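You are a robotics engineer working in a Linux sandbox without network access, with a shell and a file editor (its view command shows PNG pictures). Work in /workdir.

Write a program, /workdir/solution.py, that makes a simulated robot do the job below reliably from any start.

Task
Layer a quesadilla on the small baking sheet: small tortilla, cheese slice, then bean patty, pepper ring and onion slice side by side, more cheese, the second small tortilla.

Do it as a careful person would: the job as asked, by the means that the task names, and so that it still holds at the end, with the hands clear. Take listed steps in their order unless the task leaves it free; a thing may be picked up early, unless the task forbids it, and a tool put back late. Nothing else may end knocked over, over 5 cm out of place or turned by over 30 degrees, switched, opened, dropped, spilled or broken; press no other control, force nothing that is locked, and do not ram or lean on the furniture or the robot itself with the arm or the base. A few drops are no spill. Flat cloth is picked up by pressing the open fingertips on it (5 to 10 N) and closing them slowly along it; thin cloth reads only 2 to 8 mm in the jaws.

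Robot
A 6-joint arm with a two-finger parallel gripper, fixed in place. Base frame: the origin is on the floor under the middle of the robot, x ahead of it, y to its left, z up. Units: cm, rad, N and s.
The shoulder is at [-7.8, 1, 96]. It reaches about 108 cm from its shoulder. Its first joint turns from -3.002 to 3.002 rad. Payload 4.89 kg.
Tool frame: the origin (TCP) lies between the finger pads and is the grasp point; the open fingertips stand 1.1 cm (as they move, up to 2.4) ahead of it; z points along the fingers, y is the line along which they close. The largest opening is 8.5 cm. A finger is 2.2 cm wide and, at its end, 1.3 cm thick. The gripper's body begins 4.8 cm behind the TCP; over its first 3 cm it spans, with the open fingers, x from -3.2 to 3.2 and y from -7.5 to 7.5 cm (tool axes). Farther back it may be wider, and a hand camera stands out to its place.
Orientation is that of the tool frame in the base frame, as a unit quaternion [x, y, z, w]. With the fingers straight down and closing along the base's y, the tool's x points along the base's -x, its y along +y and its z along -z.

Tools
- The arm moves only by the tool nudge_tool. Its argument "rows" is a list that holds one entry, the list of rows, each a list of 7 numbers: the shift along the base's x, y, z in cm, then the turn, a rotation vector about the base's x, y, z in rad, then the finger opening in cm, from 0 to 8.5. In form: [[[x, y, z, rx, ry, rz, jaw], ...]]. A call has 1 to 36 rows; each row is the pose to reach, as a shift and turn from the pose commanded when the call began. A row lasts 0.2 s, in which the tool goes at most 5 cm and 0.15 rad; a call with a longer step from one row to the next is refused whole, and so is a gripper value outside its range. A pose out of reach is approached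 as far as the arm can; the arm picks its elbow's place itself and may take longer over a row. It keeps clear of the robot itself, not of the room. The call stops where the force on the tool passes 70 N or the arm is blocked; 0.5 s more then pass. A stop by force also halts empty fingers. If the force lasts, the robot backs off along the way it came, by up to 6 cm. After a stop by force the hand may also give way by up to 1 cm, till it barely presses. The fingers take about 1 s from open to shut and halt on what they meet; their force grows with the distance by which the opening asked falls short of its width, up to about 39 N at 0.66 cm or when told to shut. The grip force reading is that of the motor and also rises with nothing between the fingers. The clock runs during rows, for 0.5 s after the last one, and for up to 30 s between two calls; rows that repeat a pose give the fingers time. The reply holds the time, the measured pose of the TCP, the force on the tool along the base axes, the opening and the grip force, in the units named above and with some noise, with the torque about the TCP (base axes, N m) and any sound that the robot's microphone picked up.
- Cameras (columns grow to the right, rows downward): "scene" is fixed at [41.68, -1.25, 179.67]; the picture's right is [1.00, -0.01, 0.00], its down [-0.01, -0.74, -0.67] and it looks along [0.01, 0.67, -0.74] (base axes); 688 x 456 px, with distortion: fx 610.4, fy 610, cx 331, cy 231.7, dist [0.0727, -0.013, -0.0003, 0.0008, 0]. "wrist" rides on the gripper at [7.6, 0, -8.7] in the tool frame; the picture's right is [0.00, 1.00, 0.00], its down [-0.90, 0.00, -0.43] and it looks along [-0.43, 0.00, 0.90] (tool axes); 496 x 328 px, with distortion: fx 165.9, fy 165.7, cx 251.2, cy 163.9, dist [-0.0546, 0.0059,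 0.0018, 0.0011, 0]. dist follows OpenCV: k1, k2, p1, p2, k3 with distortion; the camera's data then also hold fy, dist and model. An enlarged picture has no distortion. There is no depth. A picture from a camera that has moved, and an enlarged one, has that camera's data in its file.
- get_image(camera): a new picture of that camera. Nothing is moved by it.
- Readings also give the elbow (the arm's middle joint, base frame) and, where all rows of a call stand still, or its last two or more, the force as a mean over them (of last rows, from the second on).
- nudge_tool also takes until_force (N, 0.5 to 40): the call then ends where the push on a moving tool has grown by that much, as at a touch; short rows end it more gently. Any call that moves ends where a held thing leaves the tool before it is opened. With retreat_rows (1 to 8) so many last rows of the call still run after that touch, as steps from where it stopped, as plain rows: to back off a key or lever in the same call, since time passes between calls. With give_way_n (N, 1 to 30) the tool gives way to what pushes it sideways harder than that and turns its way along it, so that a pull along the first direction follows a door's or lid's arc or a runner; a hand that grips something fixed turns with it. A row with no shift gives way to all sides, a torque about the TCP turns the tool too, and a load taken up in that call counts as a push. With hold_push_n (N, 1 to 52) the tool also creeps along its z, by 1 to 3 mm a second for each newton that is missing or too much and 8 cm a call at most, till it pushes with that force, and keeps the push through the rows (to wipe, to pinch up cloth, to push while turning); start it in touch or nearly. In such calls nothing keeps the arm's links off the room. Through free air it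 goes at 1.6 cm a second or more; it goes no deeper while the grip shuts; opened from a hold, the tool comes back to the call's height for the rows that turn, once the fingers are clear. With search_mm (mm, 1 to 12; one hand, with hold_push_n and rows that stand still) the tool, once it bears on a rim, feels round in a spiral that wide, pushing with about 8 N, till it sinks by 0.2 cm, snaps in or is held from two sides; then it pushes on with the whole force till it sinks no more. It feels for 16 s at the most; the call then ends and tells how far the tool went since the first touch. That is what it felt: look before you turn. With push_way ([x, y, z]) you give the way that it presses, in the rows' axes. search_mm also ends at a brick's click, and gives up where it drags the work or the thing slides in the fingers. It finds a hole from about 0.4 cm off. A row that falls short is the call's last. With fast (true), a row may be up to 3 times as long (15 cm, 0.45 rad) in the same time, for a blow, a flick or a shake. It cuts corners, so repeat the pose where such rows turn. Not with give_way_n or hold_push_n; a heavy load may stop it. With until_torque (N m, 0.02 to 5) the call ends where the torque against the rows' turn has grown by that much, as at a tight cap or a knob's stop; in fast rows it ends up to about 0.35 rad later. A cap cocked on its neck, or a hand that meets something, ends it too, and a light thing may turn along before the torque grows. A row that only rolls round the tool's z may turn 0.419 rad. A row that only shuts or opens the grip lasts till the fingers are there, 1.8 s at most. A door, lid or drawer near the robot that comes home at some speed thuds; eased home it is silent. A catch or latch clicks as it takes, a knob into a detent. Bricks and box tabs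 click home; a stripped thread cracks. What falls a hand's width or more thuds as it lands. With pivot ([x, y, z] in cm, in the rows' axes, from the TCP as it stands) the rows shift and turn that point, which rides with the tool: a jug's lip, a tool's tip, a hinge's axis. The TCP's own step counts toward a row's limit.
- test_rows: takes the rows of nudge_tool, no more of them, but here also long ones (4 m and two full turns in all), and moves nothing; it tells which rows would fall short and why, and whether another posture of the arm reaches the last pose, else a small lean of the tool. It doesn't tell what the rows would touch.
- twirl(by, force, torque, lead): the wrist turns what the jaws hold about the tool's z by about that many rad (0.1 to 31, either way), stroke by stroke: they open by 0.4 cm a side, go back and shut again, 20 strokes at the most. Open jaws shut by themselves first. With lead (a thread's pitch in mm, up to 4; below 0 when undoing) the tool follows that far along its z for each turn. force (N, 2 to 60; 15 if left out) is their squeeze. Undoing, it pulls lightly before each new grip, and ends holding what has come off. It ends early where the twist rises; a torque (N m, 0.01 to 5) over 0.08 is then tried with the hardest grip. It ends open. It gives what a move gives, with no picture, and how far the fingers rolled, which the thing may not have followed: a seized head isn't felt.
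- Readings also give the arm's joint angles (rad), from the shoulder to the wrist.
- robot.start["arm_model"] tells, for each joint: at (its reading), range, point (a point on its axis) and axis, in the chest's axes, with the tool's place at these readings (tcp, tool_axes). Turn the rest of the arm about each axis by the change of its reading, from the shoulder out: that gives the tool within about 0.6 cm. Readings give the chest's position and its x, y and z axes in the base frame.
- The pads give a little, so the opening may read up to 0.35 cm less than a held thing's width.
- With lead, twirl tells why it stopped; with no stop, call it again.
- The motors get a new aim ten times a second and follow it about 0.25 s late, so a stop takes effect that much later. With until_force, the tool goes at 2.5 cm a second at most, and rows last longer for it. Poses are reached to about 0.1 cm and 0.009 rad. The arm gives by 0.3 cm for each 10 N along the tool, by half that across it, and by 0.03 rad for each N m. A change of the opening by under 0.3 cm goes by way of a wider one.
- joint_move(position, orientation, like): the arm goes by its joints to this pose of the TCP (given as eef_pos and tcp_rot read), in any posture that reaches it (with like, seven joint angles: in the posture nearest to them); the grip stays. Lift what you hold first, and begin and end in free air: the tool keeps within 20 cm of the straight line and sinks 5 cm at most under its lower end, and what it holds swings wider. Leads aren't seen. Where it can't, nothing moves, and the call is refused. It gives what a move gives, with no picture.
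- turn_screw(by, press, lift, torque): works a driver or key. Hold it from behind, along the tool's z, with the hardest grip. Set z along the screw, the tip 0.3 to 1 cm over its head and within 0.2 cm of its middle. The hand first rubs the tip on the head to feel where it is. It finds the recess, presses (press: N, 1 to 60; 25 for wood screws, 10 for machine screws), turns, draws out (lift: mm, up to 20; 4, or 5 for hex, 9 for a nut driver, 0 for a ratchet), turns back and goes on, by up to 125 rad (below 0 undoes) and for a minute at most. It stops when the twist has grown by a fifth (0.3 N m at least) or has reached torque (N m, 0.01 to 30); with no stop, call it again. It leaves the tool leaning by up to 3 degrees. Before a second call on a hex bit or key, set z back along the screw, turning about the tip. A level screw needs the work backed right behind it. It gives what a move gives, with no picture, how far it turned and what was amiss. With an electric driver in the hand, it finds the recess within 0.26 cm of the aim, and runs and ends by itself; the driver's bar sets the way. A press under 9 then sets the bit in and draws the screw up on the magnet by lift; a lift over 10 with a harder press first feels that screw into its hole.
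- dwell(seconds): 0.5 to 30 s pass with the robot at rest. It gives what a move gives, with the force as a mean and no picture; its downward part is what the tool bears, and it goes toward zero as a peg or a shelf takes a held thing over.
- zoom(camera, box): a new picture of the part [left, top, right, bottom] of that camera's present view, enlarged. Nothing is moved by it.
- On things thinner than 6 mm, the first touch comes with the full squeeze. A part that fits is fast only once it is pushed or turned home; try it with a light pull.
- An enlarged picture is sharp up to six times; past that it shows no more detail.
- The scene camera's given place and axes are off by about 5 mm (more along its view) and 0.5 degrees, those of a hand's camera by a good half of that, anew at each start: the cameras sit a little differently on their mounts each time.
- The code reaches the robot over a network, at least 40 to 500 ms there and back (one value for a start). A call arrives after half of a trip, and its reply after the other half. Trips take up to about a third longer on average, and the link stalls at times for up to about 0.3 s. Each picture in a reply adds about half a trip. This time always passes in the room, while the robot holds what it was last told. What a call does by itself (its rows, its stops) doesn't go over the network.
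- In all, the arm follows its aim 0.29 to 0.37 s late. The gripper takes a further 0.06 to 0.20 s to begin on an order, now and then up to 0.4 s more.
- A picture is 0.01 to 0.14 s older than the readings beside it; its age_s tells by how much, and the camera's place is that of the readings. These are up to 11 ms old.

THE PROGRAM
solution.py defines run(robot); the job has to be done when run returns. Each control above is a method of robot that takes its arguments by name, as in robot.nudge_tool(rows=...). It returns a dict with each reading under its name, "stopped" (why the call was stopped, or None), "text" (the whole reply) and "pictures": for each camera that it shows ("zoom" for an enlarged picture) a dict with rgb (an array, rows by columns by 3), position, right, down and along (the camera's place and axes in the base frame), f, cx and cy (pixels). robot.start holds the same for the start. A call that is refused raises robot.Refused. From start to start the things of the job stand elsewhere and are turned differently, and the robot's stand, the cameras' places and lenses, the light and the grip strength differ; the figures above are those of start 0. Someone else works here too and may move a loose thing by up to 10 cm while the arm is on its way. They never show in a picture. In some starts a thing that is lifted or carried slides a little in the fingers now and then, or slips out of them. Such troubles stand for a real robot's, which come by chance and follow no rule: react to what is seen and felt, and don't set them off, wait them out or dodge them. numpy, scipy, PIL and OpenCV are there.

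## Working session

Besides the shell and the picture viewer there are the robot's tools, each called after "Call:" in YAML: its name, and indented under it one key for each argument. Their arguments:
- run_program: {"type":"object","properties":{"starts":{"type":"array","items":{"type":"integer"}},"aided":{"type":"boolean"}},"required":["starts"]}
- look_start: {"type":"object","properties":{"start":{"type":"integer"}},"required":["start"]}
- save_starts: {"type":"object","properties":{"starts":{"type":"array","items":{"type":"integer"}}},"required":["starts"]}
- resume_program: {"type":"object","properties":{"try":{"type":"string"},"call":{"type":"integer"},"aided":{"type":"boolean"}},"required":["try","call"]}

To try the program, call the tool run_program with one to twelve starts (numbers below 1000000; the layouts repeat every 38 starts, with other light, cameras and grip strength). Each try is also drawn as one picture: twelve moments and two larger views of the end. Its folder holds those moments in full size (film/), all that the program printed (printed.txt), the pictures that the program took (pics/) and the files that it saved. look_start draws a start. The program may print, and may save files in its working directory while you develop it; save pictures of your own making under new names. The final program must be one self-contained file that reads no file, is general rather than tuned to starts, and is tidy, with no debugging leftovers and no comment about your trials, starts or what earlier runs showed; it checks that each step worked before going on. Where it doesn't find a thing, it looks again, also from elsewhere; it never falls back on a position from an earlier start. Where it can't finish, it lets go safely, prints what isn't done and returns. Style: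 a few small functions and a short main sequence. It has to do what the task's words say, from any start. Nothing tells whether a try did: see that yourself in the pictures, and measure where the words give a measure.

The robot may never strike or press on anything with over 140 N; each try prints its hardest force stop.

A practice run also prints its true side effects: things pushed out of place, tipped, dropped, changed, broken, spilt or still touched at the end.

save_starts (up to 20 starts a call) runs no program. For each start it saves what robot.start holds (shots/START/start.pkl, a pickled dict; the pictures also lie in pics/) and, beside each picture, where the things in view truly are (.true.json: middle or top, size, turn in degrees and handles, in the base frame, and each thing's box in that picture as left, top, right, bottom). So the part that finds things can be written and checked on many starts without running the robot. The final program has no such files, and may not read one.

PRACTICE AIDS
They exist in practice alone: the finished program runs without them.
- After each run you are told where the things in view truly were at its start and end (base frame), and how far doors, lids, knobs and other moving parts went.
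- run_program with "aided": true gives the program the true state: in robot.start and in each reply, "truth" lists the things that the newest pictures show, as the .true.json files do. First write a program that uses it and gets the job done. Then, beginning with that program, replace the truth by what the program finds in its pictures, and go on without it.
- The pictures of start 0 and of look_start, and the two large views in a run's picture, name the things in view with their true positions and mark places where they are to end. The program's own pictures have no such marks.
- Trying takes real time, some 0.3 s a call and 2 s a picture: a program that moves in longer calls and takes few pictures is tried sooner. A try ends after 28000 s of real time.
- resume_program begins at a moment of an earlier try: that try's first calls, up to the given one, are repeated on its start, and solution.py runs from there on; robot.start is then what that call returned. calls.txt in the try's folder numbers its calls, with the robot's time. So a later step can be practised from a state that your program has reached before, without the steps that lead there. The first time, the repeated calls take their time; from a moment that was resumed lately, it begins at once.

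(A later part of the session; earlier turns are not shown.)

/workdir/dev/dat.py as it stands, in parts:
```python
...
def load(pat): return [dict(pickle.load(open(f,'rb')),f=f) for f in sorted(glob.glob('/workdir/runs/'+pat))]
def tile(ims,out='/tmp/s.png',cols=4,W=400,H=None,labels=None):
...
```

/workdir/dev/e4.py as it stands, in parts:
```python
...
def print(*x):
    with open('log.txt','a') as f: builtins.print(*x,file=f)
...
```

```bash
cd /workdir/dev; cat src/3_arm.py src/4_job.py
```

```text
# ---------------------------------------------------------------- moving

OPEN = 8.5
CLEAR = COUNTER + 12                # the TCP travels at this height or higher
Pose = namedtuple("Pose", "position rotation jaw", defaults=(None, None, None))


def hand(yaw, lean=0.0, towards=0.0):
    """Fingers down and closing across yaw, their tips leant towards a bearing."""
    return (Rotation.from_rotvec(-lean * unit(towards + np.pi / 2))
            * Rotation.from_rotvec(yaw * UP) * Rotation.from_quat([0, 1, 0, 0]))


def slanted(heading, lean):
    """Fingers leant along a heading, one above the other."""
    return hand(heading - np.pi / 2, lean, heading)


def tips_at(point, rotation, jaw=None):
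    """The pose that puts the middle of the fingertips at a point."""
    ahead = np.interp(jaw or 0, [2, 5.4, 7.2, OPEN], [2.4, 2.03, 1.55, 1.1])
    return Pose(point - rotation.apply([0, 0, ahead]), rotation, jaw)


class Arm:
    def __init__(self, robot):
        self.robot = robot
        self.read(robot.start)
        self.aim = self.home = Pose(self.position, self.rotation, OPEN)
        self.carrying = False

    def read(self, reply):
        self.position = np.array(reply["eef_pos"], float)
        self.rotation = Rotation.from_quat(reply["tcp_rot"])
        self.gap = reply["finger_gap"]

    def rows(self, poses):
        return [[[*(pose.position - self.aim.position).tolist(),
                  *(pose.rotation * self.aim.rotation.inv()).as_rotvec().tolist(),
                  float(np.clip(pose.jaw, 0, OPEN))] for pose in poses]]

    def steps(self, poses, step):
        last = self.aim
        for pose in poses:
            pose = Pose(*(old if new is None else new for old, new in zip(last, pose)))
            shift, turn = pose.position - last.position, (pose.rotation * last.rotation.inv()).as_rotvec()
            count = 1 + int(max(np.linalg.norm(shift) / step, np.linalg.norm(turn) / 0.12))
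            for part in np.arange(1, count + 1) / count:
                yield Pose(last.position + part * shift, Rotation.from_rotvec(part * turn) * last.rotation,
                           last.jaw + part * (pose.jaw - last.jaw))
            last = pose

    def follow(self, *poses, step=4.0, **options):
        """Goes straight from pose to pose. Returns why it stopped short, if it did."""
        steps = list(self.steps(poses, step))
        for first in range(0, len(steps), 36):
            part = steps[first:first + 36]
            reply = self.robot.nudge_tool(rows=self.rows(part), **options)
            self.read(reply)
            self.aim = part[-1]
            if reply["stopped"] or "hold_push_n" in options:
                self.aim = Pose(self.position, self.rotation, self.aim.jaw)
            if reply["stopped"]:
                return reply["stopped"]
        return None

    def move(self, *poses, **options):
        stopped = self.follow(*poses, **options)
        if stopped:
            raise Trouble(stopped)

    def shift(self, by, jaw=None, **options):
        self.move(Pose(self.aim.position + by, jaw=jaw), **options)

    def touch_down(self, depth, force, step=0.2):
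        if not self.follow(Pose(self.aim.position - depth * UP), step=step, until_force=force):
            raise Trouble("the fingertips touched nothing")

    def least_lean(self, pose_at):
        """The smallest lean at which a pose is within reach with room to spare."""
        for lean in np.arange(0, 0.8, 0.06):
            pose = pose_at(lean)
            beyond = pose._replace(position=pose.position + 1.5 * unit(bearing(pose.position)))
            if not self.robot.test_rows(rows=self.rows([beyond])).get("would fall short"):
                return lean
        raise Trouble("it is out of reach")

    def reach(self, pose_at):
        self.move(pose_at(self.least_lean(pose_at)))

    def holds(self):
        """Whether something keeps the fingers apart."""
        return self.gap > (self.aim.jaw + 0.22 if self.aim.jaw else 0.05)

    def let_go(self):
        """Sets down what is carried, opens and rises."""
        if self.carrying and self.holds():
            self.follow(Pose(at(self.position, COUNTER)), step=0.4, until_force=2)
        self.carrying = False
        self.follow(Pose(self.position + 0.5 * UP, jaw=max(self.aim.jaw, min(self.gap + 1.5, OPEN))), step=0.2)
        self.follow(Pose(self.position - self.rotation.apply([0, 0, 3])), step=1)
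        self.follow(Pose(at(self.position, max(self.position[2], CLEAR))))


# ---------------------------------------------------------------- finding

GAZE = np.array([-0.12, 0, 0.993])  # in tool axes: a line of sight that passes clear of the fingers


class Eyes:
    def __init__(self, arm):
        self.arm = arm
        lens, back = arm.robot.start["pictures"]["wrist"], arm.rotation.inv()
        self.lens = dict(lens, position=back.apply(lens["position"] - arm.position),
                         **{axis: back.apply(lens[axis]) for axis in ("right", "down", "along")})
        self.offset = np.zeros(3)
        self.white = None
        self.heading = np.pi / 2
        self.places = {}

    def view(self, centre, half):
        """What the hand's camera sees round a point from where it is."""
        robot, rotation = self.arm.robot, self.arm.rotation
        if self.white is None:
            self.white = worktop_colour(robot.get_image(camera="wrist")["pictures"]["wrist"])
        ring = centre + half * np.array([unit(angle) for angle in turns(360, 15)])
        column, row = project(self.lens, rotation.inv().apply(ring - self.arm.position))
        rows, columns = self.lens["rgb"].shape[:2]
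        box = np.clip([column.min(), row.min(), column.max(), row.max()], 0, [columns, rows] * 2)
        picture = robot.zoom(camera="wrist", box=[int(side) for side in box])["pictures"]["zoom"]
        picture = dict(picture, position=picture["position"] + rotation.apply(self.offset))
        return View(picture, self.white, centre, half + 2)

    def hover(self, centre, distance, turn=0.0):
        """Brings the hand's camera over a point."""
        def pose_at(lean):
            rotation = hand(self.heading - np.pi / 2 + turn, lean, bearing(centre))
            return Pose(centre - rotation.apply(distance * GAZE + self.lens["position"]), rotation, OPEN)
        self.arm.reach(pose_at)

    def look(self, centre, half=12, turn=0.0):
        self.hover(centre, max(2 * half, 22), turn)
        return self.view(centre, half)

    def overview(self, picture, name, allowed):
        """Where the room's camera shows a kind of thing."""
        position, along, top = np.asarray(picture["position"]), np.asarray(picture["along"]), KINDS[name].top
        centre = self.places.get("sheet", position + along * (top - position[2]) / along[2])
        view = View(picture, worktop_colour(picture), at(centre, top), 50)
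        found = fit(view, name, allowed(view) & (view.distance(centre) < 45) & (view.distance((0, 0)) < 102))
        return [found.place] if found.quality > 0.7 * KINDS[name].least else []

    def guesses(self, name, allowed):
        """Places to look: where it last was, where other things were, anew from the room's camera, all along."""
        robot = self.arm.robot
        if name in self.places:
            yield self.places[name]
        else:
            yield from self.overview(robot.start["pictures"]["scene"], name, allowed)
        yield from [place for other, place in reversed(self.places.items()) if other != name]
        self.arm.move(self.arm.home)
        yield from self.overview(robot.get_image(camera="scene")["pictures"]["scene"], name, allowed)
        if "sheet" in self.places:
            for left in 13 * np.array([-1, -2, -3, 0, 1, 2, 3]):
                for ahead in (-7, 7):
                    yield self.places["sheet"] + ahead * unit(self.heading) + left * unit(self.heading + np.pi / 2)

    def find(self, name, allowed=lambda view: True):
        """Locates a thing with the hand's camera right above it."""
        kind = KINDS[name]
        for guess in self.guesses(name, allowed):
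            for _ in range(3):
                view = self.look(at(guess, kind.top), 18 if name == "sheet" else 12)
                found = fit(view, name, allowed(view))
                if found.quality > kind.least and apart(found.place, guess) < 2.5:
                    self.places[name] = found.place
                    return found
                if found.quality < 0.6 * kind.least or apart(found.place, guess) < 1:
                    break
                guess = found.place
        raise Trouble(f"the {name} is nowhere to be seen")

    def calibrate(self):
        """Finds how far the hand's camera sits off its given place, from two turned views of a cheese slice."""
        for _ in range(3):
            first, before = self.find("cheese").place, self.arm.rotation
            view = self.look(first, turn=np.pi / 2)
            second = fit(view, "cheese", view.distance(first) < 2.5)
            change = (before.as_matrix() - self.arm.rotation.as_matrix())[:2, :2]
            if second.quality > KINDS["cheese"].least and apart(second.place, first) < 1.5:
                self.offset[:2] = np.linalg.solve(change, (second.place - first)[:2])
                return
        raise Trouble("two views of the cheese disagree")


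# ---------------------------------------------------------------- handling flat things

SLANT = np.radians(45)
Flat = namedtuple("Flat", "scoop lift drape")
# scoop: the lower fingertip's depth under the edge, its height over the worktop, and the opening.
# lift: steps ahead and up.
# drape: the fingertips ahead of the target's middle and over the sheet's floor, and their lean.
TORTILLA = Flat(scoop=[(0.2, 0.1, 2), (0.5, 0.9, 2), (0.7, 1.7, 2), (1.6, 2.1, 2), (1.6, 2.1, 0.5)],
                lift=[(1, 4), (5, 18)],
                drape=[(13, 17.5, 0), (11.8, 15.3, 0), (8.5, 14.2, 0), (5.2, 12.8, 0), (2.2, 10.7, 0.15),
                       (-1.3, 7.5, 0.45), (-6.1, 2.6, SLANT)])
CHEESE = Flat(scoop=[(0.9, 0.1, 2.2), (0.9, 0.8, 0.6)],
              lift=[(0.5, 3), (2, 10)],
              drape=[(2.8, 10.0, SLANT), (2.8, 7.7, SLANT), (2.1, 6.0, SLANT), (-2.7, 1.6, SLANT)])


def drag(arm, place, heading, distance):
    """Draws the top layer of a stack towards the robot with a light fingertip."""
    rotation = slanted(heading, np.radians(20))
    arm.move(tips_at(at(place, COUNTER + 6), rotation, 0.4), tips_at(at(place, COUNTER + 3.1), rotation))
    arm.touch_down(2.5, 1.5, step=0.1)
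    arm.shift(-distance * unit(heading), step=0.2, hold_push_n=2, push_way=[0, 0, -1])
    arm.shift(5 * UP)


def scoop(arm, flat, edge, heading):
    """Slips one finger under an overhanging edge, shuts the other on it and lifts. Tells whether it holds."""
    ahead, rotation, gap = unit(heading), slanted(heading, SLANT), flat.scoop[0][2]

    def lower_tip(depth, z, jaw=gap):
        return tips_at(at(edge + depth * ahead, z) + rotation.apply([0, jaw / 2, 0]), rotation, jaw)

    arm.move(lower_tip(-1.5, COUNTER + 7.5))
    arm.move(lower_tip(-1.5, COUNTER + 3.5), step=2)
    arm.follow(lower_tip(-1.5, COUNTER + 0.45), step=0.2, until_force=2.5)
    floor = max(arm.position[2] - lower_tip(0, 0).position[2], COUNTER + 0.65)
    if floor > COUNTER + 1.1:
        raise Trouble("something lies in front of the edge")
    path = [lower_tip(depth, floor + height, jaw) for depth, height, jaw in flat.scoop]
    arm.follow(lower_tip(-1.3, floor + 0.1), path[0], step=0.2, until_force=4)
    arm.move(*path[1:], step=0.2)
    arm.move(Pose(jaw=0))
    held, arm.carrying = arm.holds(), True
    arm.move(*[Pose(arm.position + forward * ahead + up * UP) for forward, up in flat.lift], step=1.5)
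    return held or arm.holds()


def drape_path(arm, flat, centre, heading, raised):
    """Poses that lay a hanging thing on a place. The more upright the fingers, the less its sides curl."""
    def pose(least, forward, up, lean):
        tips = at(centre + forward * unit(heading), SHEET_FLOOR + raised + up)
        return tips_at(tips, slanted(heading, max(lean, least)), 0)

    least = arm.least_lean(lambda lean: pose(lean, *flat.drape[0]))
    return [pose(least, *row) for row in flat.drape]


def drape(arm, path, heading):
    """Lets a hanging thing down far edge first, drawing it flat towards the robot."""
    arm.move(*path, step=0.8)
    arm.carrying = False
    arm.shift(0.45 * (unit(heading) + UP), jaw=1.5, step=0.2)
    arm.shift(0.8 * UP - 2.2 * unit(heading), step=0.5)
    arm.shift(8 * UP)


# ---------------------------------------------------------------- handling toppings

Topping = namedtuple("Topping", "width ahead left turn")
TOPPINGS = {"patty": Topping(5.4, 2.35, 3.0, 0),
            "pepper": Topping(5.0, 2.35, -3.0, -np.pi / 2),
            "onion": Topping(5.2, -2.9, 0, 0)}
STRADDLE = 7.2


def free_yaw(name, found, beyond_rim, missed):
    """A turn of the hand that keeps the fingers off other toppings and the sheet's rim, and has not failed yet."""
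    others = {other: fit(found.view, other) for other in TOPPINGS if other != name}
    others = [seen.place for other, seen in others.items() if seen.quality > KINDS[other].least]

    def room(yaw):
        fingers = [found.place + side * unit(yaw + np.pi / 2) for side in (-4.2, 4.2)]
        gaps = [apart(finger, other) - 2.7 for finger in fingers for other in others]
        gaps += [beyond_rim(finger) * np.sign(beyond_rim(found.place)) - 1 for finger in fingers]
        return min([1.3] + gaps) - 3 * any(abs(yaw - tried) < 0.13 for tried in missed)

    facing = bearing(found.place)
    flats = nearest_side(found.angle, facing) - np.radians([0, 90] if name == "pepper" else [])
    return max([*flats, *facing - np.radians([0, 15, -15, 30, -30, 45, -45, 60, 75, 90, 105, 120])], key=room)


def grip_topping(arm, eyes, name, place, yaw):
    """Feels for the surface astride a topping and grips just over it. Returns the middle of its underside."""
    arm.reach(lambda lean: tips_at(place + 3 * UP, hand(yaw, lean, yaw), STRADDLE))
    arm.touch_down(7, 2.5)
    foot = at(place, arm.position[2] + arm.rotation.apply([[-1.1, 0, 1.55], [1.1, 0, 1.55]])[:, 2].min())
    arm.shift(0.7 * UP, step=0.4)
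    view = eyes.view(foot + TOPPING_HEIGHT * UP, 7)
    if fit(view, name, view.distance(place) < 0.8).quality < KINDS[name].least:
        raise Trouble(f"the {name} is not between the fingers")
    arm.move(Pose(jaw=TOPPINGS[name].width - 0.55))
    if not arm.holds():
        raise Trouble(f"the fingers missed the {name}")
    arm.carrying = True
    return foot


# ---------------------------------------------------------------- the layers

class Cook:
    def __init__(self, robot):
        self.arm = Arm(robot)
        self.eyes = Eyes(self.arm)
        self.heading = None         # along the sheet, away from the robot
        self.sheet = None
        self.middle = None          # of the layers
        self.lower_edge = None      # of the two stacked tortillas
        self.deeper = 0.0           # correction to the scoop after a miss
        self.missed = []            # turns of the hand that have failed on the present topping

    def prepare(self):
        sheet = self.eyes.find("sheet")
        self.heading = self.eyes.heading = nearest_side(sheet.angle, bearing(sheet.place))
        self.eyes.calibrate()
        self.middle = self.sheet = self.eyes.find("sheet").place

    def spare(self, name):
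        """Finds a piece that is not part of the layers yet."""
        return self.eyes.find(name, lambda view: view.distance(self.middle) > 7)

    def beyond_rim(self, point):
        return max(abs((point - self.sheet) @ unit(self.heading + turn)) for turn in (0, np.pi / 2)) - 11

    def follow_sheet(self):
        """Glances past the fingers at the sheet. Returns how far it has been moved, and shifts the aim with it."""
        view = self.eyes.view(self.sheet, 24)
        there, anywhere = (fit(view, "sheet", view.distance(self.sheet) < radius) for radius in (1.5, 11))
        moved = (anywhere.place - self.sheet) * (anywhere.quality > there.quality + 0.12)
        self.sheet, self.middle = self.sheet + moved, self.middle + moved
        return moved

    def inspect(self, name, height, half, aside=0):
        """Checks that a layer lies where it should."""
        for _ in range(2):
            view = self.eyes.look(at(self.middle, SHEET_FLOOR + height), half)
            found = fit(view, name, view.distance(self.middle + aside) < half / 5)
            if found.quality > KINDS[name].least:
                return found
            self.follow_sheet()
        raise Trouble(f"the {name} does not lie in its place")

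    def take(self, flat, edge, heading):
        if not scoop(self.arm, flat, edge + self.deeper * unit(heading), heading):
            self.deeper += 0.3
            raise Trouble("the fingers missed the edge")

    def lay(self, flat, raised):
        self.deeper = 0.0
        path = drape_path(self.arm, flat, self.middle, self.heading, raised)
        self.arm.move(path[0], step=2)
        moved = self.follow_sheet()
        drape(self.arm, [pose._replace(position=pose.position + moved) for pose in path], self.heading)

    def tortilla_edge(self):
        """The point of the spare tortillas nearest to the robot, measured from right above it."""
        ahead, place = unit(self.heading), self.spare("tortilla").place
        self.eyes.hover(place - 6 * ahead, 24)
        rim = tortilla_rim(self.eyes.view(place, 12), place)
        centre = rim.mean(axis=0)
        return centre + ahead * np.sort((rim - centre) @ ahead)[:7].mean()

    def part_tortillas(self):
        """Slides the upper tortilla till its edge stands out over the lower one's, and returns that edge."""
        ahead, edge = unit(self.heading), self.tortilla_edge()
        if self.lower_edge is None or apart(edge, self.lower_edge) > 3.5:
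            self.lower_edge = edge
            drag(self.arm, edge + 5.5 * ahead, self.heading, 1.6)
            edge = self.tortilla_edge()
        stands_out = (self.lower_edge - edge) @ ahead
        if not 0.4 < stands_out < 3.5:
            drag(self.arm, edge + 5.5 * ahead, self.heading, np.clip(0.8 - stands_out, 0, 0.8))
            raise Trouble("the upper tortilla has not slid as it should")
        return edge

    def bottom_tortilla(self):
        edge = self.part_tortillas()
        self.take(TORTILLA, edge, self.heading)
        uncovered = edge + 5 * unit(self.heading)
        if self.eyes.view(uncovered, 7).share(is_wood, uncovered, 1.6) > 0.5:
            board = edge + TORTILLA_RADIUS * unit(self.heading)
            drape(self.arm, drape_path(self.arm, TORTILLA, board, self.heading, 1.3), self.heading)
            self.deeper -= 0.3
            raise Trouble("both tortillas came up")
        self.lay(TORTILLA, 0)
        found = self.inspect("tortilla", 0.2, 13)
        self.middle = tortilla_rim(found.view, found.place).mean(axis=0)

    def cheese(self, raised):
        found = self.spare("cheese")
        heading = nearest_side(found.angle, self.heading)
        self.take(CHEESE, found.place - CHEESE_HALF * unit(heading), heading)
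        self.lay(CHEESE, raised)
        found = self.inspect("cheese", 0.4 + raised, 10)
        if found.view.share(is_cheese, self.middle, 2.5) < 0.85:
            raise Trouble("the cheese does not cover the middle")
        self.middle = found.place

    def aside(self, name):
        """Where a topping belongs, from the middle of the layers."""
        return TOPPINGS[name].ahead * unit(self.heading) + TOPPINGS[name].left * unit(self.heading + np.pi / 2)

    def off_place(self, name):
        """How far from its place on the cheese a topping lies."""
        found = self.inspect(name, 0.4 + TOPPING_HEIGHT, 8, self.aside(name))
        return apart(found.place, self.middle + self.aside(name))

    def topping(self, name):
        arm, found = self.arm, self.eyes.find(name)
        yaw = free_yaw(name, found, self.beyond_rim, self.missed)
        self.missed.append(yaw)
        foot = grip_topping(arm, self.eyes, name, found.place, yaw)
        turn = Rotation.from_rotvec((self.heading + TOPPINGS[name].turn - yaw) * UP)
        offset, rotation = self.aside(name) + turn.apply(arm.position - foot), turn * arm.rotation
        arm.shift((SHEET_FLOOR + 4.5 - foot[2]) * UP, step=1.5)
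        self.missed = []
        arm.move(Pose(at(self.middle, SHEET_FLOOR + 4.5) + offset, rotation), step=3)
        self.follow_sheet()
        if not arm.holds():
            raise Trouble(f"the {name} slipped out")
        arm.move(*[Pose(at(self.middle, SHEET_FLOOR + height) + offset) for height in (4.5, 1.1)], step=1)
        arm.carrying = False
        arm.move(Pose(jaw=max(TOPPINGS[name].width, arm.gap - 0.2) + 0.9))
        arm.shift(5 * UP, step=1.5)
        self.eyes.places[name] = self.middle + self.aside(name)
        if self.off_place(name) > 0.9:
            raise Trouble(f"the {name} lies off its place")

    def side_by_side(self):
        """Puts back any topping that has been pushed out of its place."""
        for name in TOPPINGS:
            try:
                self.off_place(name)
            except Trouble:
                self.topping(name)
                raise

    def top_tortilla(self):
        self.take(TORTILLA, self.tortilla_edge() + 0.3 * unit(self.heading), self.heading)
        self.lay(TORTILLA, 0.2)
        if self.inspect("tortilla", 1, 13).view.share(is_cheese, self.middle, 4) > 0.2:
            raise Trouble("the cheese still shows")


def persist(arm, step):
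    """Tries a step till it has worked, a few times at most."""
    for _ in range(6):
        try:
            step()
            return True
        except (Trouble, arm.robot.Refused) as trouble:
            print("Trouble:", trouble)
            arm.let_go()
    return False


def run(robot):
    cook = Cook(robot)
    steps = [("finding the baking sheet", cook.prepare),
             ("bottom tortilla", cook.bottom_tortilla),
             ("first cheese slice", lambda: cook.cheese(0)),
             ("bean patty", lambda: cook.topping("patty")),
             ("pepper ring", lambda: cook.topping("pepper")),
             ("onion slice", lambda: cook.topping("onion")),
             ("toppings side by side", cook.side_by_side),
             ("second cheese slice", lambda: cook.cheese(TOPPING_HEIGHT + 0.2)),
             ("top tortilla", cook.top_tortilla)]
    while steps and persist(cook.arm, steps[0][1]):
        steps.pop(0)
    cook.arm.follow(cook.arm.home)
    print("Not done: " + ", ".join(name for name, _ in steps) if steps else "The quesadilla is layered.")
```

```bash
cd /workdir/dev; cp -r src src_bak040; cat debug.py; cat stat.py; cat ins.py; cat dat.py; ls /workdir; ls /workdir/tries | tail -12
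```

```text
# ---- development logging
import pickle as _pk, sys as _sys, builtins as _b, traceback as _tb
_n = [0]; _truth = [None]; _calls = [0]
def _log(*x):
    with open('log.txt', 'a') as f: _b.print(*x, file=f)
def print(*x):
    _log('PRINT', *x); _b.print(*[str(y)[:150] for y in x])
def _who():
    return '<'.join(f.name for f in reversed(_tb.extract_stack()[:-2]) if f.name not in ('run', '_run', '<lambda>', 'persist', '<module>', 'move', 'follow', 'shift'))[:60]
class _Robot:
    def __init__(s, r): s._r = r; s.start = r.start; s.Refused = r.Refused
    def __getattr__(s, k):
        f = getattr(s._r, k)
        def g(**kw):
            rep = f(**kw); _calls[0] += 1
            if rep.get('truth'): _truth[0] = rep['truth']
            if 'eef_pos' in rep:
                _log(f'#{_calls[0]}', _who()[:34], 't', rep['time'], rep['eef_pos'], 'F', rep['contact_force'], 'gap', rep['finger_gap'], rep['finger_force'], (rep['stopped'] or '')[:160], rep.get('sound', '') or '')
            return rep
        return g
_View = View.__init__
def _vinit(s, picture, white, centre, half):
    _View(s, picture, white, centre, half); _n[0] += 1; s.n = _n[0]
    if half < 40: _pk.dump(dict(tag=_who(), pic=picture, white=white, centre=centre, half=half, truth=_truth[0], call=_calls[0]), open(f'v{s.n:03d}.pkl', 'wb'))
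View.__init__ = _vinit
_fit = fit
def fit(view, name, *a, **k):
    f = _fit(view, name, *a, **k); e = ''
    T = [t for t in (_truth[0] or []) if name in t['name']]
    if T and f.place is not None:
        t = min(T, key=lambda t: apart(t['centre'], f.place)); e = f"err {np.round(f.place - t['centre'], 2)}"
    _log(f'  FIT v{view.n}', _who()[:34], name, np.round(f.place, 2), round(np.degrees(f.angle)), 'q', round(f.quality, 2), e)
    return f
_follow = Arm.follow
def follow(s, *p, **k):
    r = _follow(s, *p, **k)
    if not r: _log('    AIM', _who()[:20], *np.round(s.position - s.aim.position, 2), round((s.rotation * s.aim.rotation.inv()).magnitude(), 3))
    return r
Arm.follow = follow
_take = scoop
def scoop(arm, flat, edge, heading, *a, **k):
    _log('  EDGE', np.round(edge, 2), round(np.degrees(heading), 1), [(t['name'][:9], t['centre']) for t in (_truth[0] or []) if apart(t['centre'], edge) < 10 and ('tort' in t['name'] or 'chees' in t['name'])])
    return _take(arm, flat, edge, heading, *a, **k)
_dp = drape_path
def drape_path(arm, flat, centre, heading, *a, **k):
    r = _dp(arm, flat, centre, heading, *a, **k)
    _log('  DRAPE', *np.round(centre, 2), round(heading, 3), round(np.arccos(-r[0].rotation.apply(UP)[2]), 2)); return r
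_share = View.share
def share(s, ev, *a):
    r = _share(s, ev, *a); _log('  SHARE', _who().split('<')[0], ev.__name__, round(r, 2)); return r
View.share = share
_te = Cook.tortilla_edge
def te(s):
    e = _te(s)
    if s.lower_edge is not None: _log('  OUT', round((s.lower_edge - e) @ unit(s.heading), 2))
    return e
Cook.tortilla_edge = te
_run = run
def run(robot):
    _run(_Robot(robot))
import glob,re,sys,numpy as np,collections,pickle
def stats(run):
    A=collections.defaultdict(list); F=collections.defaultdict(list); Q=collections.defaultdict(list)
    for r in sorted(glob.glob(f'/workdir/runs/{run}')):
        L=open(r+'/log.txt').read().split('\n'); out=[]; c=None; fs=[]
        for l in L:
            w=l.split()
            if not w: continue
            if w[0]=='AIM': A[w[1].split('<')[0]].append([float(x) for x in w[-4:]])
            if w[0]=='DRAPE': c=np.array([float(x) for x in w[1:3]]); H=float(w[4])
            if w[0]=='FIT':
                k=(w[2].split('<')[0],w[3]); Q[k].append(float(l.split(' q ')[1].split()[0]))
                if 'err' in l: F[k].append([float(x) for x in l.split('err [')[1].strip(' ]').split()][:2])
                if k[0]=='inspect' and c is not None:
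                    p=np.array([float(x) for x in l.split('[')[1].split(']')[0].split()][:2])-c
                    out.append('%s(%.1f,%.1f)'%(w[3][:3],p@[np.cos(H),np.sin(H)],p@[-np.sin(H),np.cos(H)]))
            if w[0]=='SHARE': A['share '+w[1]].append([float(w[-1])])
            if w[0]=='OUT': out.append('out'+w[1])
            if w[0]=='FIT' and 'follow_sh' in l: fs.append(float(l.split(' q ')[1].split()[0]))
            if l[0]=='#':
                f=np.linalg.norm(eval(re.search(r'F (\[.*?\])',l).group(1)))
                if f>5: out.append('F%.0f@%s'%(f,w[0]+w[1][:12]))
            if w[0]=='PRINT' and 'layered' not in l: out.append('['+l[6:90]+']')
        print(r.split('/')[-1],sum('drag' in l and 'touch' in l and l[0]=='#' for l in L),*out,'dq',np.round(max([0]+list(np.diff(fs)[::2])),2))
    return A,F,Q
import sys,re
from dat import *
def views(run,pat,cols=7,W=260,last=None):
    ims=[];L=[]
    for r in sorted(glob.glob(f'/workdir/runs/{run}')):
        D=[d for d in load(r.split('/')[-1]+'/v*.pkl') if re.search(pat,d['tag'])]
        for d in D[-last:] if last else D:
            ims.append(d['pic']['rgb']); L.append(r.split('start')[1]+' '+d['f'][-8:-4]+' '+'<'.join(t[:7] for t in d['tag'].split('<') if t not in('view','look') and t[0]!='_'))
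    tile(ims,cols=cols,W=W,H=int(W*.85),labels=L)
import pickle,glob,numpy as np,cv2,sys
from scipy.spatial.transform import Rotation as Rot
def load(pat): return [dict(pickle.load(open(f,'rb')),f=f) for f in sorted(glob.glob('/workdir/runs/'+pat))]
def tile(ims,out='/tmp/s.png',cols=4,W=400,H=None,labels=None):
    H=H or int(W*.68); o=[]
    for i,im in enumerate(ims):
        s=min(W/im.shape[1],H/im.shape[0]); im=cv2.resize(im,None,fx=s,fy=s,interpolation=cv2.INTER_AREA if s<1 else cv2.INTER_CUBIC)[:H,:W]
        if im.ndim==2: im=np.dstack([im]*3)
        im=cv2.copyMakeBorder(np.ascontiguousarray(im[:,:,::-1]),0,H-im.shape[0],0,W-im.shape[1],0)
        if labels: cv2.putText(im,labels[i],(3,14),0,0.45,(0,0,255),1)
        o.append(im)
    while len(o)%cols: o.append(o[0]*0)
    cv2.imwrite(out,np.vstack([np.hstack(o[k:k+cols]) for k in range(0,len(o),cols)]))
def lab(d): return d['f'].split('/')[-2].replace('start','s')+' '+d['tag']
dev
montage.py
pics
runs
shots
solution.py
start0ls: cannot access '/workdir/tries': No such file or directory
```

```bash
cd /workdir/dev; ls /workdir/runs | tail -12; ls /workdir/runs/040_start78 /workdir/runs/040_start78/pics | head -80; python - <<E
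import cv2,glob,numpy as np
fs=sorted(glob.glob('/workdir/runs/040_start78/pics/*.png'))
print(len(fs))
from dat import *
tile([cv2.imread(f)[:,:,::-1] for f in fs[:12]],cols=4,W=400,labels=[f.split('/')[-1] for f in fs[:12]])
E
```

```text
038_start76
039_start76
040_start103
040_start76
040_start78
040_start79
040_start80
040_start81
040_start82
040_start83
040_start84
040_start85
/workdir/runs/040_start78:
calls.txt
film.png
log.txt
printed.txt
solution.py
v002.pkl
v004.pkl
v005.pkl
v006.pkl
v007.pkl
v009.pkl
v010.pkl
v011.pkl
v012.pkl
v013.pkl
v014.pkl
v015.pkl
v016.pkl
v017.pkl
v018.pkl
v019.pkl
v020.pkl
v021.pkl
v022.pkl
v023.pkl
v024.pkl
v025.pkl
v026.pkl
v027.pkl
v028.pkl
v029.pkl
v030.pkl
v031.pkl
v032.pkl
v033.pkl
v034.pkl
v035.pkl
v036.pkl
v037.pkl
v038.pkl
v040.pkl
v041.pkl
v042.pkl
v043.pkl
v045.pkl
v046.pkl
v047.pkl
v048.pkl
v049.pkl
v050.pkl
v051.pkl
v052.pkl
v053.pkl
v054.pkl
v055.pkl
v056.pkl
v057.pkl
v058.pkl
v059.pkl
v060.pkl
v061.pkl
v062.pkl
v063.pkl
v064.pkl
v065.pkl
v066.pkl
v067.pkl
v068.pkl
v070.pkl
v071.pkl
v072.pkl
v073.pkl
v075.pkl
v076.pkl
v077.pkl
v078.pkl
v079.pkl
v080.pkl
v081.pkl
0ls: cannot access '/workdir/runs/040_start78/pics': No such file or directory
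Traceback (most recent call last):
  File "<stdin>", line 5, in <module>
  File "/workdir/dev/dat.py", line 13, in tile
    cv2.imwrite(out,np.vstack([np.hstack(o[k:k+cols]) for k in range(0,len(o),cols)]))
                    ~~~~~~~~~^^^^^^^^^^^^^^^^^^^^^^^^^^^^^^^^^^^^^^^^^^^^^^^^^^^^^^^^
ValueError: need at least one array to concatenate
```

View /tmp/s.png

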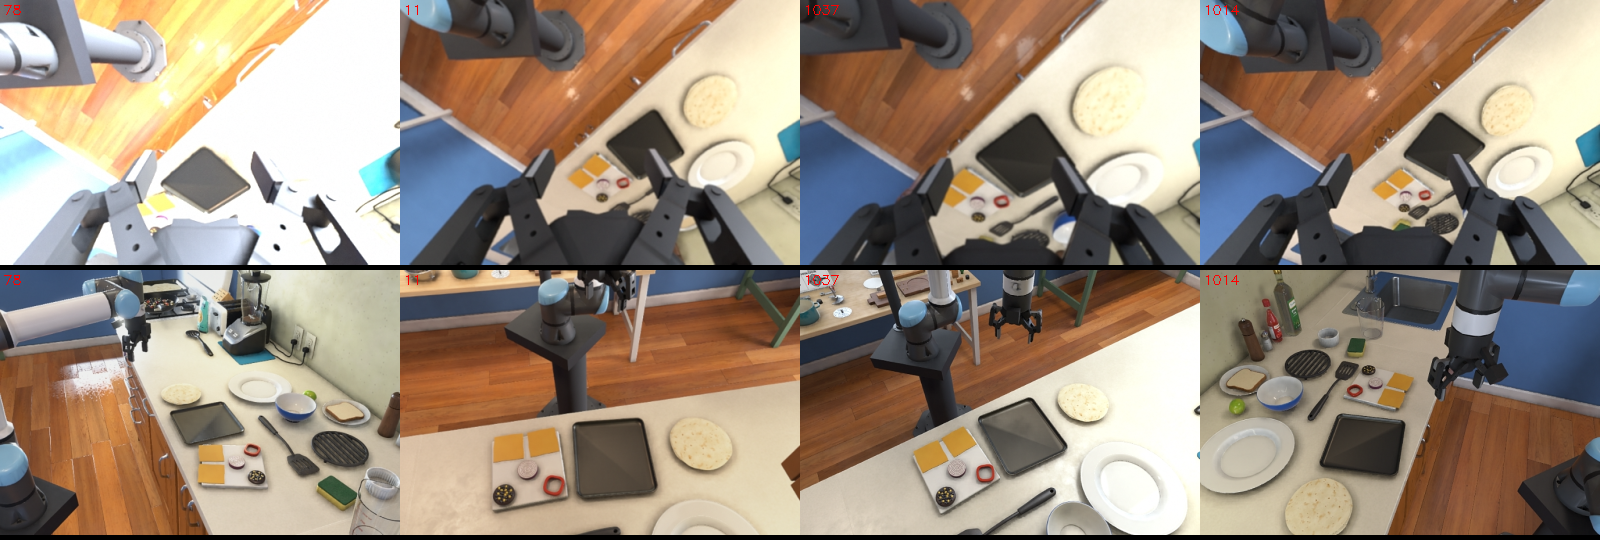

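```bash
cd /workdir/dev; head -60 /workdir/runs/040_start78/log.txt; python - <<E
from dat import *
D=load('040_start78/v*.pkl')
tile([d['pic']['rgb'] for d in D[:24]],cols=6,W=260,H=220,labels=[d['f'][-8:-4]+' '+str(np.round(d['white'])) for d in D[:24]])
E
```

```text
  FIT v1 overview<guesses<find<prepare<_run sheet [47.08 51.97 93.  ] 136 q 0.51 
#2 reach<hover<look<find<prepare<_run t 5.9 [50.31, 52.01, 119.86] F [0.2, 0.7, 0.4] gap 8.55 0.1  
    AIM reach<hover<look<fin -0.11 0.08 -0.22 0.002
  FIT v2 find<prepare<_run_code<_run_module sheet [46.21 53.84 93.  ] 44 q 0.61 
  FIT v3 overview<guesses<find<calibrate<pr cheese [60.08 28.84 93.  ] 21 q 0.9 
#6 reach<hover<look<find<calibrate<pr t 14.7 [63.31, 25.17, 108.2] F [-0.8, -0.1, 0.0] gap 8.55 0.0  
    AIM reach<hover<look<fin -0.07 -0.21 0.04 0.005
  FIT v4 find<calibrate<prepare<_run_code<_ cheese [55.83 20.72 93.  ] 33 q 0.27 
#9 reach<hover<look<find<calibrate<pr t 17.2 [59.13, 17.28, 108.14] F [0.4, -0.8, -0.2] gap 8.55 0.0  
    AIM reach<hover<look<fin 0.0 0.03 -0.02 0.006
  FIT v5 find<calibrate<prepare<_run_code<_ cheese [53.08 13.84 93.  ] 36 q 0.35 
#12 reach<hover<look<find<calibrate<pr t 19.6 [56.39, 10.22, 108.05] F [-0.6, 0.2, -0.1] gap 8.55 0.0  
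    AIM reach<hover<look<fin 0.01 -0.16 -0.11 0.006
  FIT v6 find<calibrate<prepare<_run_code<_ cheese [51.83  6.59 93.  ] 30 q 0.31 
#15 reach<hover<look<find<calibrate<pr t 23.9 [49.43, 50.41, 108.28] F [0.5, -0.1, -0.2] gap 8.55 0.0  
    AIM reach<hover<look<fin -0.07 0.03 0.12 0.004
  FIT v7 find<calibrate<prepare<_run_code<_ cheese [34.96 65.59 93.  ] 45 q 0.13 
#17 guesses<find<calibrate<prepare<_ru t 27.2 [19.32, 52.48, 115.78] F [0.1, 0.3, -0.4] gap 8.55 0.0  
    AIM guesses<find<calibra -0.14 -0.09 0.0 0.004
  FIT v8 overview<guesses<find<calibrate<pr cheese [60.08 28.84 93.  ] 21 q 0.9 
#20 reach<hover<look<find<calibrate<pr t 35.6 [63.32, 25.4, 107.98] F [0.6, 0.0, 0.0] gap 8.55 0.0  
    AIM reach<hover<look<fin -0.06 0.02 -0.18 0.006
  FIT v9 find<calibrate<prepare<_run_code<_ cheese [54.96 21.22 93.  ] 45 q 0.24 
#23 reach<hover<look<find<calibrate<pr t 38.1 [58.19, 17.78, 108.03] F [0.2, 0.9, -0.6] gap 8.55 0.1  
    AIM reach<hover<look<fin -0.06 0.03 -0.13 0.007
  FIT v10 find<calibrate<prepare<_run_code<_ cheese [52.08 13.84 93.  ] 45 q 0.28 
#26 reach<hover<look<find<calibrate<pr t 40.5 [55.37, 10.34, 107.98] F [-0.3, -0.1, 0.1] gap 8.55 0.0  
    AIM reach<hover<look<fin -0.01 -0.04 -0.18 0.007
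  FIT v11 find<calibrate<prepare<_run_code<_ cheese [50.96  6.97 93.  ] 30 q 0.32 
#29 reach<hover<look<find<calibrate<pr t 43.8 [53.52, 36.37, 108.38] F [0.1, 0.9, 0.8] gap 8.55 0.0  
    AIM reach<hover<look<fin 0.02 0.21 0.22 0.004
  FIT v12 find<calibrate<prepare<_run_code<_ cheese [47.83 29.75 93.  ] 33 q 0.19 
#32 reach<hover<look<find<calibrate<pr t 46.5 [63.43, 45.88, 108.08] F [0.3, 0.5, -0.3] gap 8.55 0.0  
    AIM reach<hover<look<fin -0.14 -0.01 -0.08 0.004
  FIT v13 find<calibrate<prepare<_run_code<_ cheese [46.77 58.86 93.  ] 45 q 0.13 
#35 reach<hover<look<find<calibrate<pr t 49.5 [62.43, 26.72, 108.09] F [0.0, 1.5, 0.0] gap 8.55 0.0  
    AIM reach<hover<look<fin -0.1 -0.09 -0.07 0.009
  FIT v14 find<calibrate<prepare<_run_code<_ cheese [55.11 21.9  93.  ] 33 q 0.25 
#38 reach<hover<look<find<calibrate<pr t 52.0 [58.16, 18.32, 108.08] F [-0.3, -1.1, 0.2] gap 8.55 0.1  
    AIM reach<hover<look<fin -0.24 -0.12 -0.08 0.007
  FIT v15 find<calibrate<prepare<_run_code<_ cheese [52.86 13.9  93.  ] 30 q 0.35 
#41 reach<hover<look<find<calibrate<pr t 54.4 [56.1, 10.45, 108.1] F [0.0, 0.6, -0.3] gap 8.55 0.1  
    AIM reach<hover<look<fin -0.05 0.01 -0.06 0.007
  FIT v16 find<calibrate<prepare<_run_code<_ cheese [55.48 14.4  93.  ] 45 q 0.32 
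#44 reach<hover<look<find<calibrate<pr t 58.1 [72.34, 36.58, 108.22] F [1.1, 0.2, 0.8] gap 8.55 0.0  
    AIM reach<hover<look<fin -0.26 0.04 0.06 0.007
  FIT v17 find<calibrate<prepare<_run_code<_ cheese [56.93 50.75 93.  ] 45 q 0.13 
#47 reach<hover<look<find<calibrate<pr t 61.0 [71.58, 17.37, 108.07] F [-0.3, -0.9, -0.2] gap 8.55 0.2  
    AIM reach<hover<look<fin 0.02 -0.09 -0.09 0.007
  FIT v18 find<calibrate<prepare<_run_code<_ cheese [63.51 12.68 93.  ] 45 q 0.27 
#50 reach<hover<look<find<calibrate<pr t 63.6 [66.61, 9.09, 108.22] F [0.8, -0.4, 0.0] gap 8.55 0.1  
    AIM reach<hover<look<fin -0.2 -0.12 0.06 0.007
  FIT v19 find<calibrate<prepare<_run_code<_ cheese [51.26 -1.07 93.  ] 45 q 0.25 
#53 reach<hover<look<find<calibrate<pr t 66.5 [54.56, -4.57, 108.06] F [0.8, -0.5, -0.2] gap 8.55 0.1  
    AIM reach<hover<look<fin 0.0 -0.03 -0.1 0.009
  FIT v20 find<calibrate<prepare<_run_code<_ cheese [ 41.51 -11.82  93.  ] 45 q 0.36 
#56 reach<hover<look<find<calibrate<pr t 70.6 [81.67, 27.17, 108.13] F [0.8, 0.2, 0.0] gap 8.55 0.0  
    AIM reach<hover<look<fin 0.04 -0.02 -0.03 0.004
  FIT v21 find<calibrate<prepare<_run_code<_ cheese [69.09 44.28 93.  ] 45 q 0.13 
#59 reach<hover<look<find<calibrate<pr t 74.7 [44.4, 45.37, 108.34] F [0.5, -0.4, 0.4] gap 8.55 0.2  
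```

View /tmp/s.png

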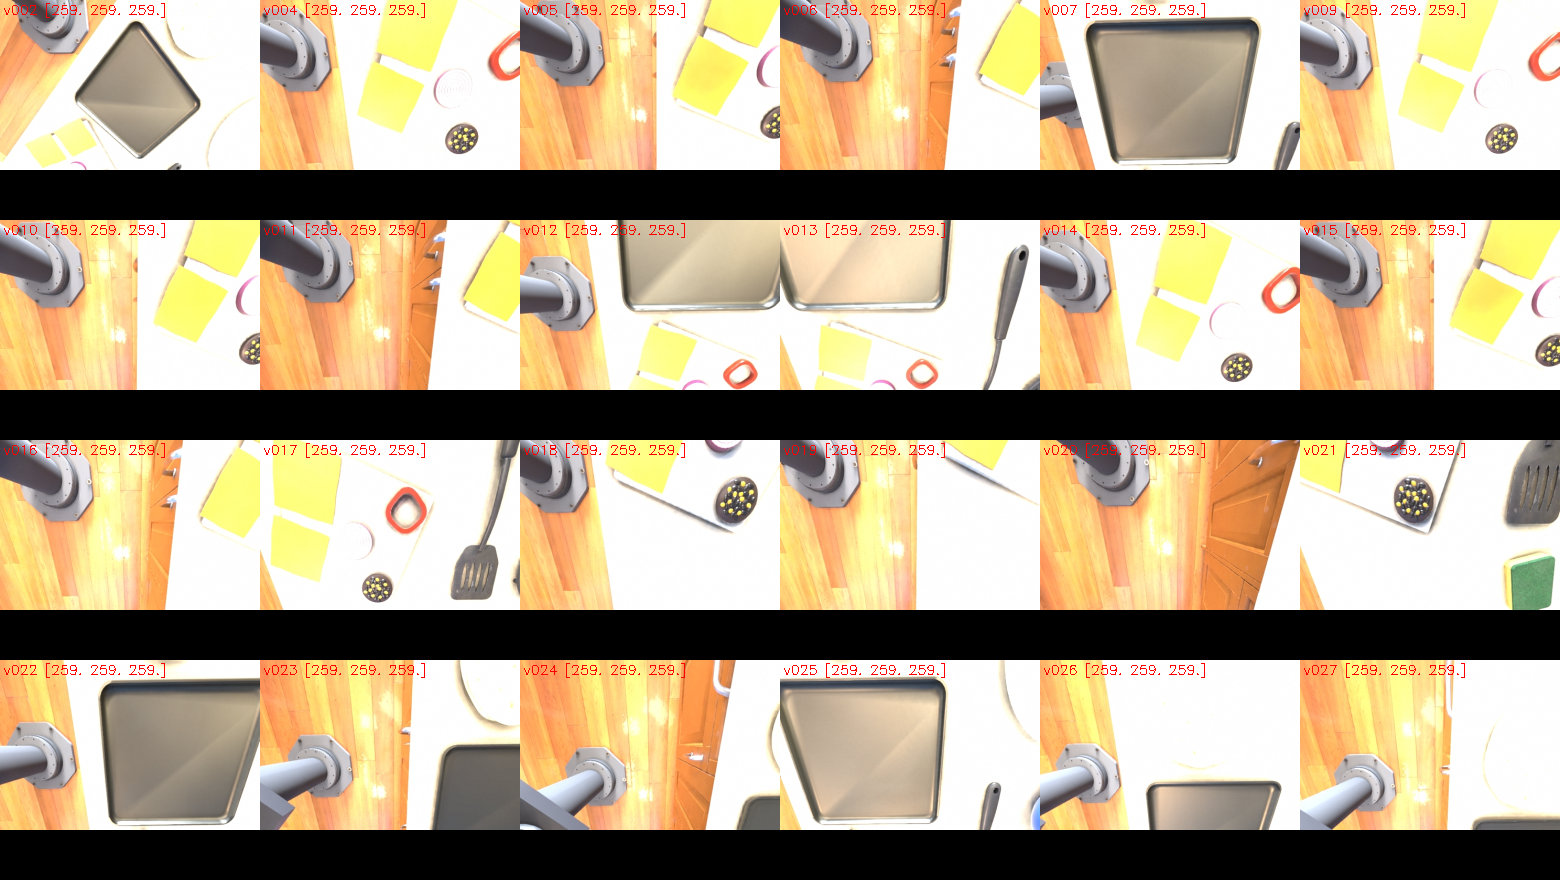

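```bash
cd /workdir/dev; python - <<E
import glob,re,numpy as np,collections
R=collections.defaultdict(list)
for r in sorted(glob.glob('/workdir/runs/0[234]*/log.txt')):
    if int(r.split('/')[-2][:3])<26: continue
    name=None
    for l in open(r):
        w=l.split()
        if w and w[0]=='FIT' and 'grip_top' in l: name=w[3]; nxt=True; continue
        if name and l[0]=='#' and 'grip_top' in l:
            g,f=l.split('gap ')[1].split()[:2]; R[name].append((float(g),float(f))); name=None
for k,v in R.items():
    v=np.array(v); print(k,len(v),np.percentile(v[:,0],[0,2,10,50,90,100]),np.percentile(v[:,1],[0,2,10,50,90,100]))
    print(sorted(map(tuple,v.tolist()))[:8])
E
```

```text
patty 60 [4.85   4.8998 5.11   5.175  7.201  7.25  ] [ 0.    0.    0.1   9.   11.31 15.4 ]
[(4.85, 0.0), (4.88, 0.6), (4.99, 6.4), (5.1, 9.9), (5.1, 12.0), (5.11, 10.5), (5.11, 15.4), (5.12, 8.3)]
pepper 65 [4.42   4.4728 5.24   5.33   5.42   5.83  ] [ 0.     0.184 18.2   28.3   39.12  43.1  ]
[(4.42, 0.1), (4.47, 0.8), (4.48, 0.0), (4.49, 0.4), (4.9, 14.1), (5.22, 34.3), (5.24, 34.6), (5.24, 37.3)]
onion 67 [4.62  4.63  4.756 4.95  5.02  7.23 ] [ 0.     0.032  0.8    9.1   11.78  14.7  ]
[(4.62, 0.2), (4.63, 0.0), (4.63, 0.1), (4.63, 1.0), (4.64, 0.0), (4.66, 0.5), (4.69, 0.2), (4.8, 6.6)]
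```

Call:
save_starts:
  starts: [3001,3002,3003,3004,3005,3006,3007,3008,3009,3010,3011,3012,3013,3014,3015,3016,3017,3018,3019,3020]

```text
shots/3001: start.pkl, pics/000_scene.true.json, pics/000_wrist.true.json
shots/3002: start.pkl, pics/000_scene.true.json, pics/000_wrist.true.json
shots/3003: start.pkl, pics/000_scene.true.json, pics/000_wrist.true.json
shots/3004: start.pkl, pics/000_scene.true.json, pics/000_wrist.true.json
shots/3005: start.pkl, pics/000_scene.true.json, pics/000_wrist.true.json
shots/3006: start.pkl, pics/000_scene.true.json, pics/000_wrist.true.json
shots/3007: start.pkl, pics/000_scene.true.json, pics/000_wrist.true.json
shots/3008: start.pkl, pics/000_scene.true.json, pics/000_wrist.true.json
shots/3009: start.pkl, pics/000_scene.true.json, pics/000_wrist.true.json
shots/3010: start.pkl, pics/000_scene.true.json, pics/000_wrist.true.json
shots/3011: start.pkl, pics/000_scene.true.json, pics/000_wrist.true.json
shots/3012: start.pkl, pics/000_scene.true.json, pics/000_wrist.true.json
shots/3013: start.pkl, pics/000_scene.true.json, pics/000_wrist.true.json
shots/3014: start.pkl, pics/000_scene.true.json, pics/000_wrist.true.json
shots/3015: start.pkl, pics/000_scene.true.json, pics/000_wrist.true.json
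shots/3016: start.pkl, pics/000_scene.true.json, pics/000_wrist.true.json
shots/3017: start.pkl, pics/000_scene.true.json, pics/000_wrist.true.json
shots/3018: start.pkl, pics/000_scene.true.json, pics/000_wrist.true.json
shots/3019: start.pkl, pics/000_scene.true.json, pics/000_wrist.true.json
shots/3020: start.pkl, pics/000_scene.true.json, pics/000_wrist.true.json
```

Call:
save_starts:
  starts: [3021,3022,3023,3024,3025,3026,3027,3028,3029,3030,3031,3032,3033,3034,3035,3036,3037,3038,3039,3040]

```text
shots/3021: start.pkl, pics/000_scene.true.json, pics/000_wrist.true.json
shots/3022: start.pkl, pics/000_scene.true.json, pics/000_wrist.true.json
shots/3023: start.pkl, pics/000_scene.true.json, pics/000_wrist.true.json
shots/3024: start.pkl, pics/000_scene.true.json, pics/000_wrist.true.json
shots/3025: start.pkl, pics/000_scene.true.json, pics/000_wrist.true.json
shots/3026: start.pkl, pics/000_scene.true.json, pics/000_wrist.true.json
shots/3027: start.pkl, pics/000_scene.true.json, pics/000_wrist.true.json
shots/3028: start.pkl, pics/000_scene.true.json, pics/000_wrist.true.json
shots/3029: start.pkl, pics/000_scene.true.json, pics/000_wrist.true.json
shots/3030: start.pkl, pics/000_scene.true.json, pics/000_wrist.true.json
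shots/3031: start.pkl, pics/000_scene.true.json, pics/000_wrist.true.json
shots/3032: start.pkl, pics/000_scene.true.json, pics/000_wrist.true.json
shots/3033: start.pkl, pics/000_scene.true.json, pics/000_wrist.true.json
shots/3034: start.pkl, pics/000_scene.true.json, pics/000_wrist.true.json
shots/3035: start.pkl, pics/000_scene.true.json, pics/000_wrist.true.json
shots/3036: start.pkl, pics/000_scene.true.json, pics/000_wrist.true.json
shots/3037: start.pkl, pics/000_scene.true.json, pics/000_wrist.true.json
shots/3038: start.pkl, pics/000_scene.true.json, pics/000_wrist.true.json
shots/3039: start.pkl, pics/000_scene.true.json, pics/000_wrist.true.json
shots/3040: start.pkl, pics/000_scene.true.json, pics/000_wrist.true.json
```

Call:
save_starts:
  starts: [3041,3042,3043,3044,3045,3046,3047,3048,3049,3050,3051,3052,3053,3054,3055,3056,3057,3058,3059,3060]

```text
shots/3041: start.pkl, pics/000_scene.true.json, pics/000_wrist.true.json
shots/3042: start.pkl, pics/000_scene.true.json, pics/000_wrist.true.json
shots/3043: start.pkl, pics/000_scene.true.json, pics/000_wrist.true.json
shots/3044: start.pkl, pics/000_scene.true.json, pics/000_wrist.true.json
shots/3045: start.pkl, pics/000_scene.true.json, pics/000_wrist.true.json
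shots/3046: start.pkl, pics/000_scene.true.json, pics/000_wrist.true.json
shots/3047: start.pkl, pics/000_scene.true.json, pics/000_wrist.true.json
shots/3048: start.pkl, pics/000_scene.true.json, pics/000_wrist.true.json
shots/3049: start.pkl, pics/000_scene.true.json, pics/000_wrist.true.json
shots/3050: start.pkl, pics/000_scene.true.json, pics/000_wrist.true.json
shots/3051: start.pkl, pics/000_scene.true.json, pics/000_wrist.true.json
shots/3052: start.pkl, pics/000_scene.true.json, pics/000_wrist.true.json
shots/3053: start.pkl, pics/000_scene.true.json, pics/000_wrist.true.json
shots/3054: start.pkl, pics/000_scene.true.json, pics/000_wrist.true.json
shots/3055: start.pkl, pics/000_scene.true.json, pics/000_wrist.true.json
shots/3056: start.pkl, pics/000_scene.true.json, pics/000_wrist.true.json
shots/3057: start.pkl, pics/000_scene.true.json, pics/000_wrist.true.json
shots/3058: start.pkl, pics/000_scene.true.json, pics/000_wrist.true.json
shots/3059: start.pkl, pics/000_scene.true.json, pics/000_wrist.true.json
shots/3060: start.pkl, pics/000_scene.true.json, pics/000_wrist.true.json
```

Call:
save_starts:
  starts: [3061,3062,3063,3064,3065,3066,3067,3068,3069,3070,3071,3072,3073,3074,3075,3076,3077,3078,3079,3080]

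```text
shots/3061: start.pkl, pics/000_scene.true.json, pics/000_wrist.true.json
shots/3062: start.pkl, pics/000_scene.true.json, pics/000_wrist.true.json
shots/3063: start.pkl, pics/000_scene.true.json, pics/000_wrist.true.json
shots/3064: start.pkl, pics/000_scene.true.json, pics/000_wrist.true.json
shots/3065: start.pkl, pics/000_scene.true.json, pics/000_wrist.true.json
shots/3066: start.pkl, pics/000_scene.true.json, pics/000_wrist.true.json
shots/3067: start.pkl, pics/000_scene.true.json, pics/000_wrist.true.json
shots/3068: start.pkl, pics/000_scene.true.json, pics/000_wrist.true.json
shots/3069: start.pkl, pics/000_scene.true.json, pics/000_wrist.true.json
shots/3070: start.pkl, pics/000_scene.true.json, pics/000_wrist.true.json
shots/3071: start.pkl, pics/000_scene.true.json, pics/000_wrist.true.json
shots/3072: start.pkl, pics/000_scene.true.json, pics/000_wrist.true.json
shots/3073: start.pkl, pics/000_scene.true.json, pics/000_wrist.true.json
shots/3074: start.pkl, pics/000_scene.true.json, pics/000_wrist.true.json
shots/3075: start.pkl, pics/000_scene.true.json, pics/000_wrist.true.json
shots/3076: start.pkl, pics/000_scene.true.json, pics/000_wrist.true.json
shots/3077: start.pkl, pics/000_scene.true.json, pics/000_wrist.true.json
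shots/3078: start.pkl, pics/000_scene.true.json, pics/000_wrist.true.json
shots/3079: start.pkl, pics/000_scene.true.json, pics/000_wrist.true.json
shots/3080: start.pkl, pics/000_scene.true.json, pics/000_wrist.true.json
```

```bash
cd /workdir/dev; python - <<E
import glob,pickle,numpy as np
R=[]
for f in glob.glob('/workdir/shots/*/start.pkl'):
    s=pickle.load(open(f,'rb')); n=int(f.split('/')[-2])
    w,c=s['pictures']['wrist']['rgb'],s['pictures']['scene']['rgb']
    R.append((n,w.mean(),(w.min(2)>=250).mean(),c.mean(),(c.min(2)>=250).mean()))
R=np.array(R); print(len(R)); np.set_printoptions(suppress=True,precision=3)
for k in (1,2,3,4): print(k,R[np.argsort(-R[:,k])[:5]][:,[0,k]].round(3).tolist(),R[np.argsort(R[:,k])[:3]][:,[0,k]].round(3).tolist())
E
```

```text
218
1 [[78.0, 213.751], [11.0, 131.97], [3026.0, 131.219], [3020.0, 130.462], [1037.0, 130.027]] [[37.0, 54.103], [27.0, 76.303], [2009.0, 82.979]]
2 [[78.0, 0.413], [2011.0, 0.045], [3020.0, 0.025], [3026.0, 0.024], [2002.0, 0.018]] [[3068.0, 0.0], [3019.0, 0.0], [2031.0, 0.0]]
3 [[3026.0, 159.987], [13.0, 158.279], [3021.0, 151.914], [1042.0, 150.649], [2020.0, 150.546]] [[1053.0, 94.927], [1027.0, 96.908], [4.0, 97.697]]
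4 [[13.0, 0.121], [3026.0, 0.103], [1037.0, 0.068], [3021.0, 0.052], [2027.0, 0.037]] [[3068.0, 0.0], [3019.0, 0.0], [2039.0, 0.0]]
```

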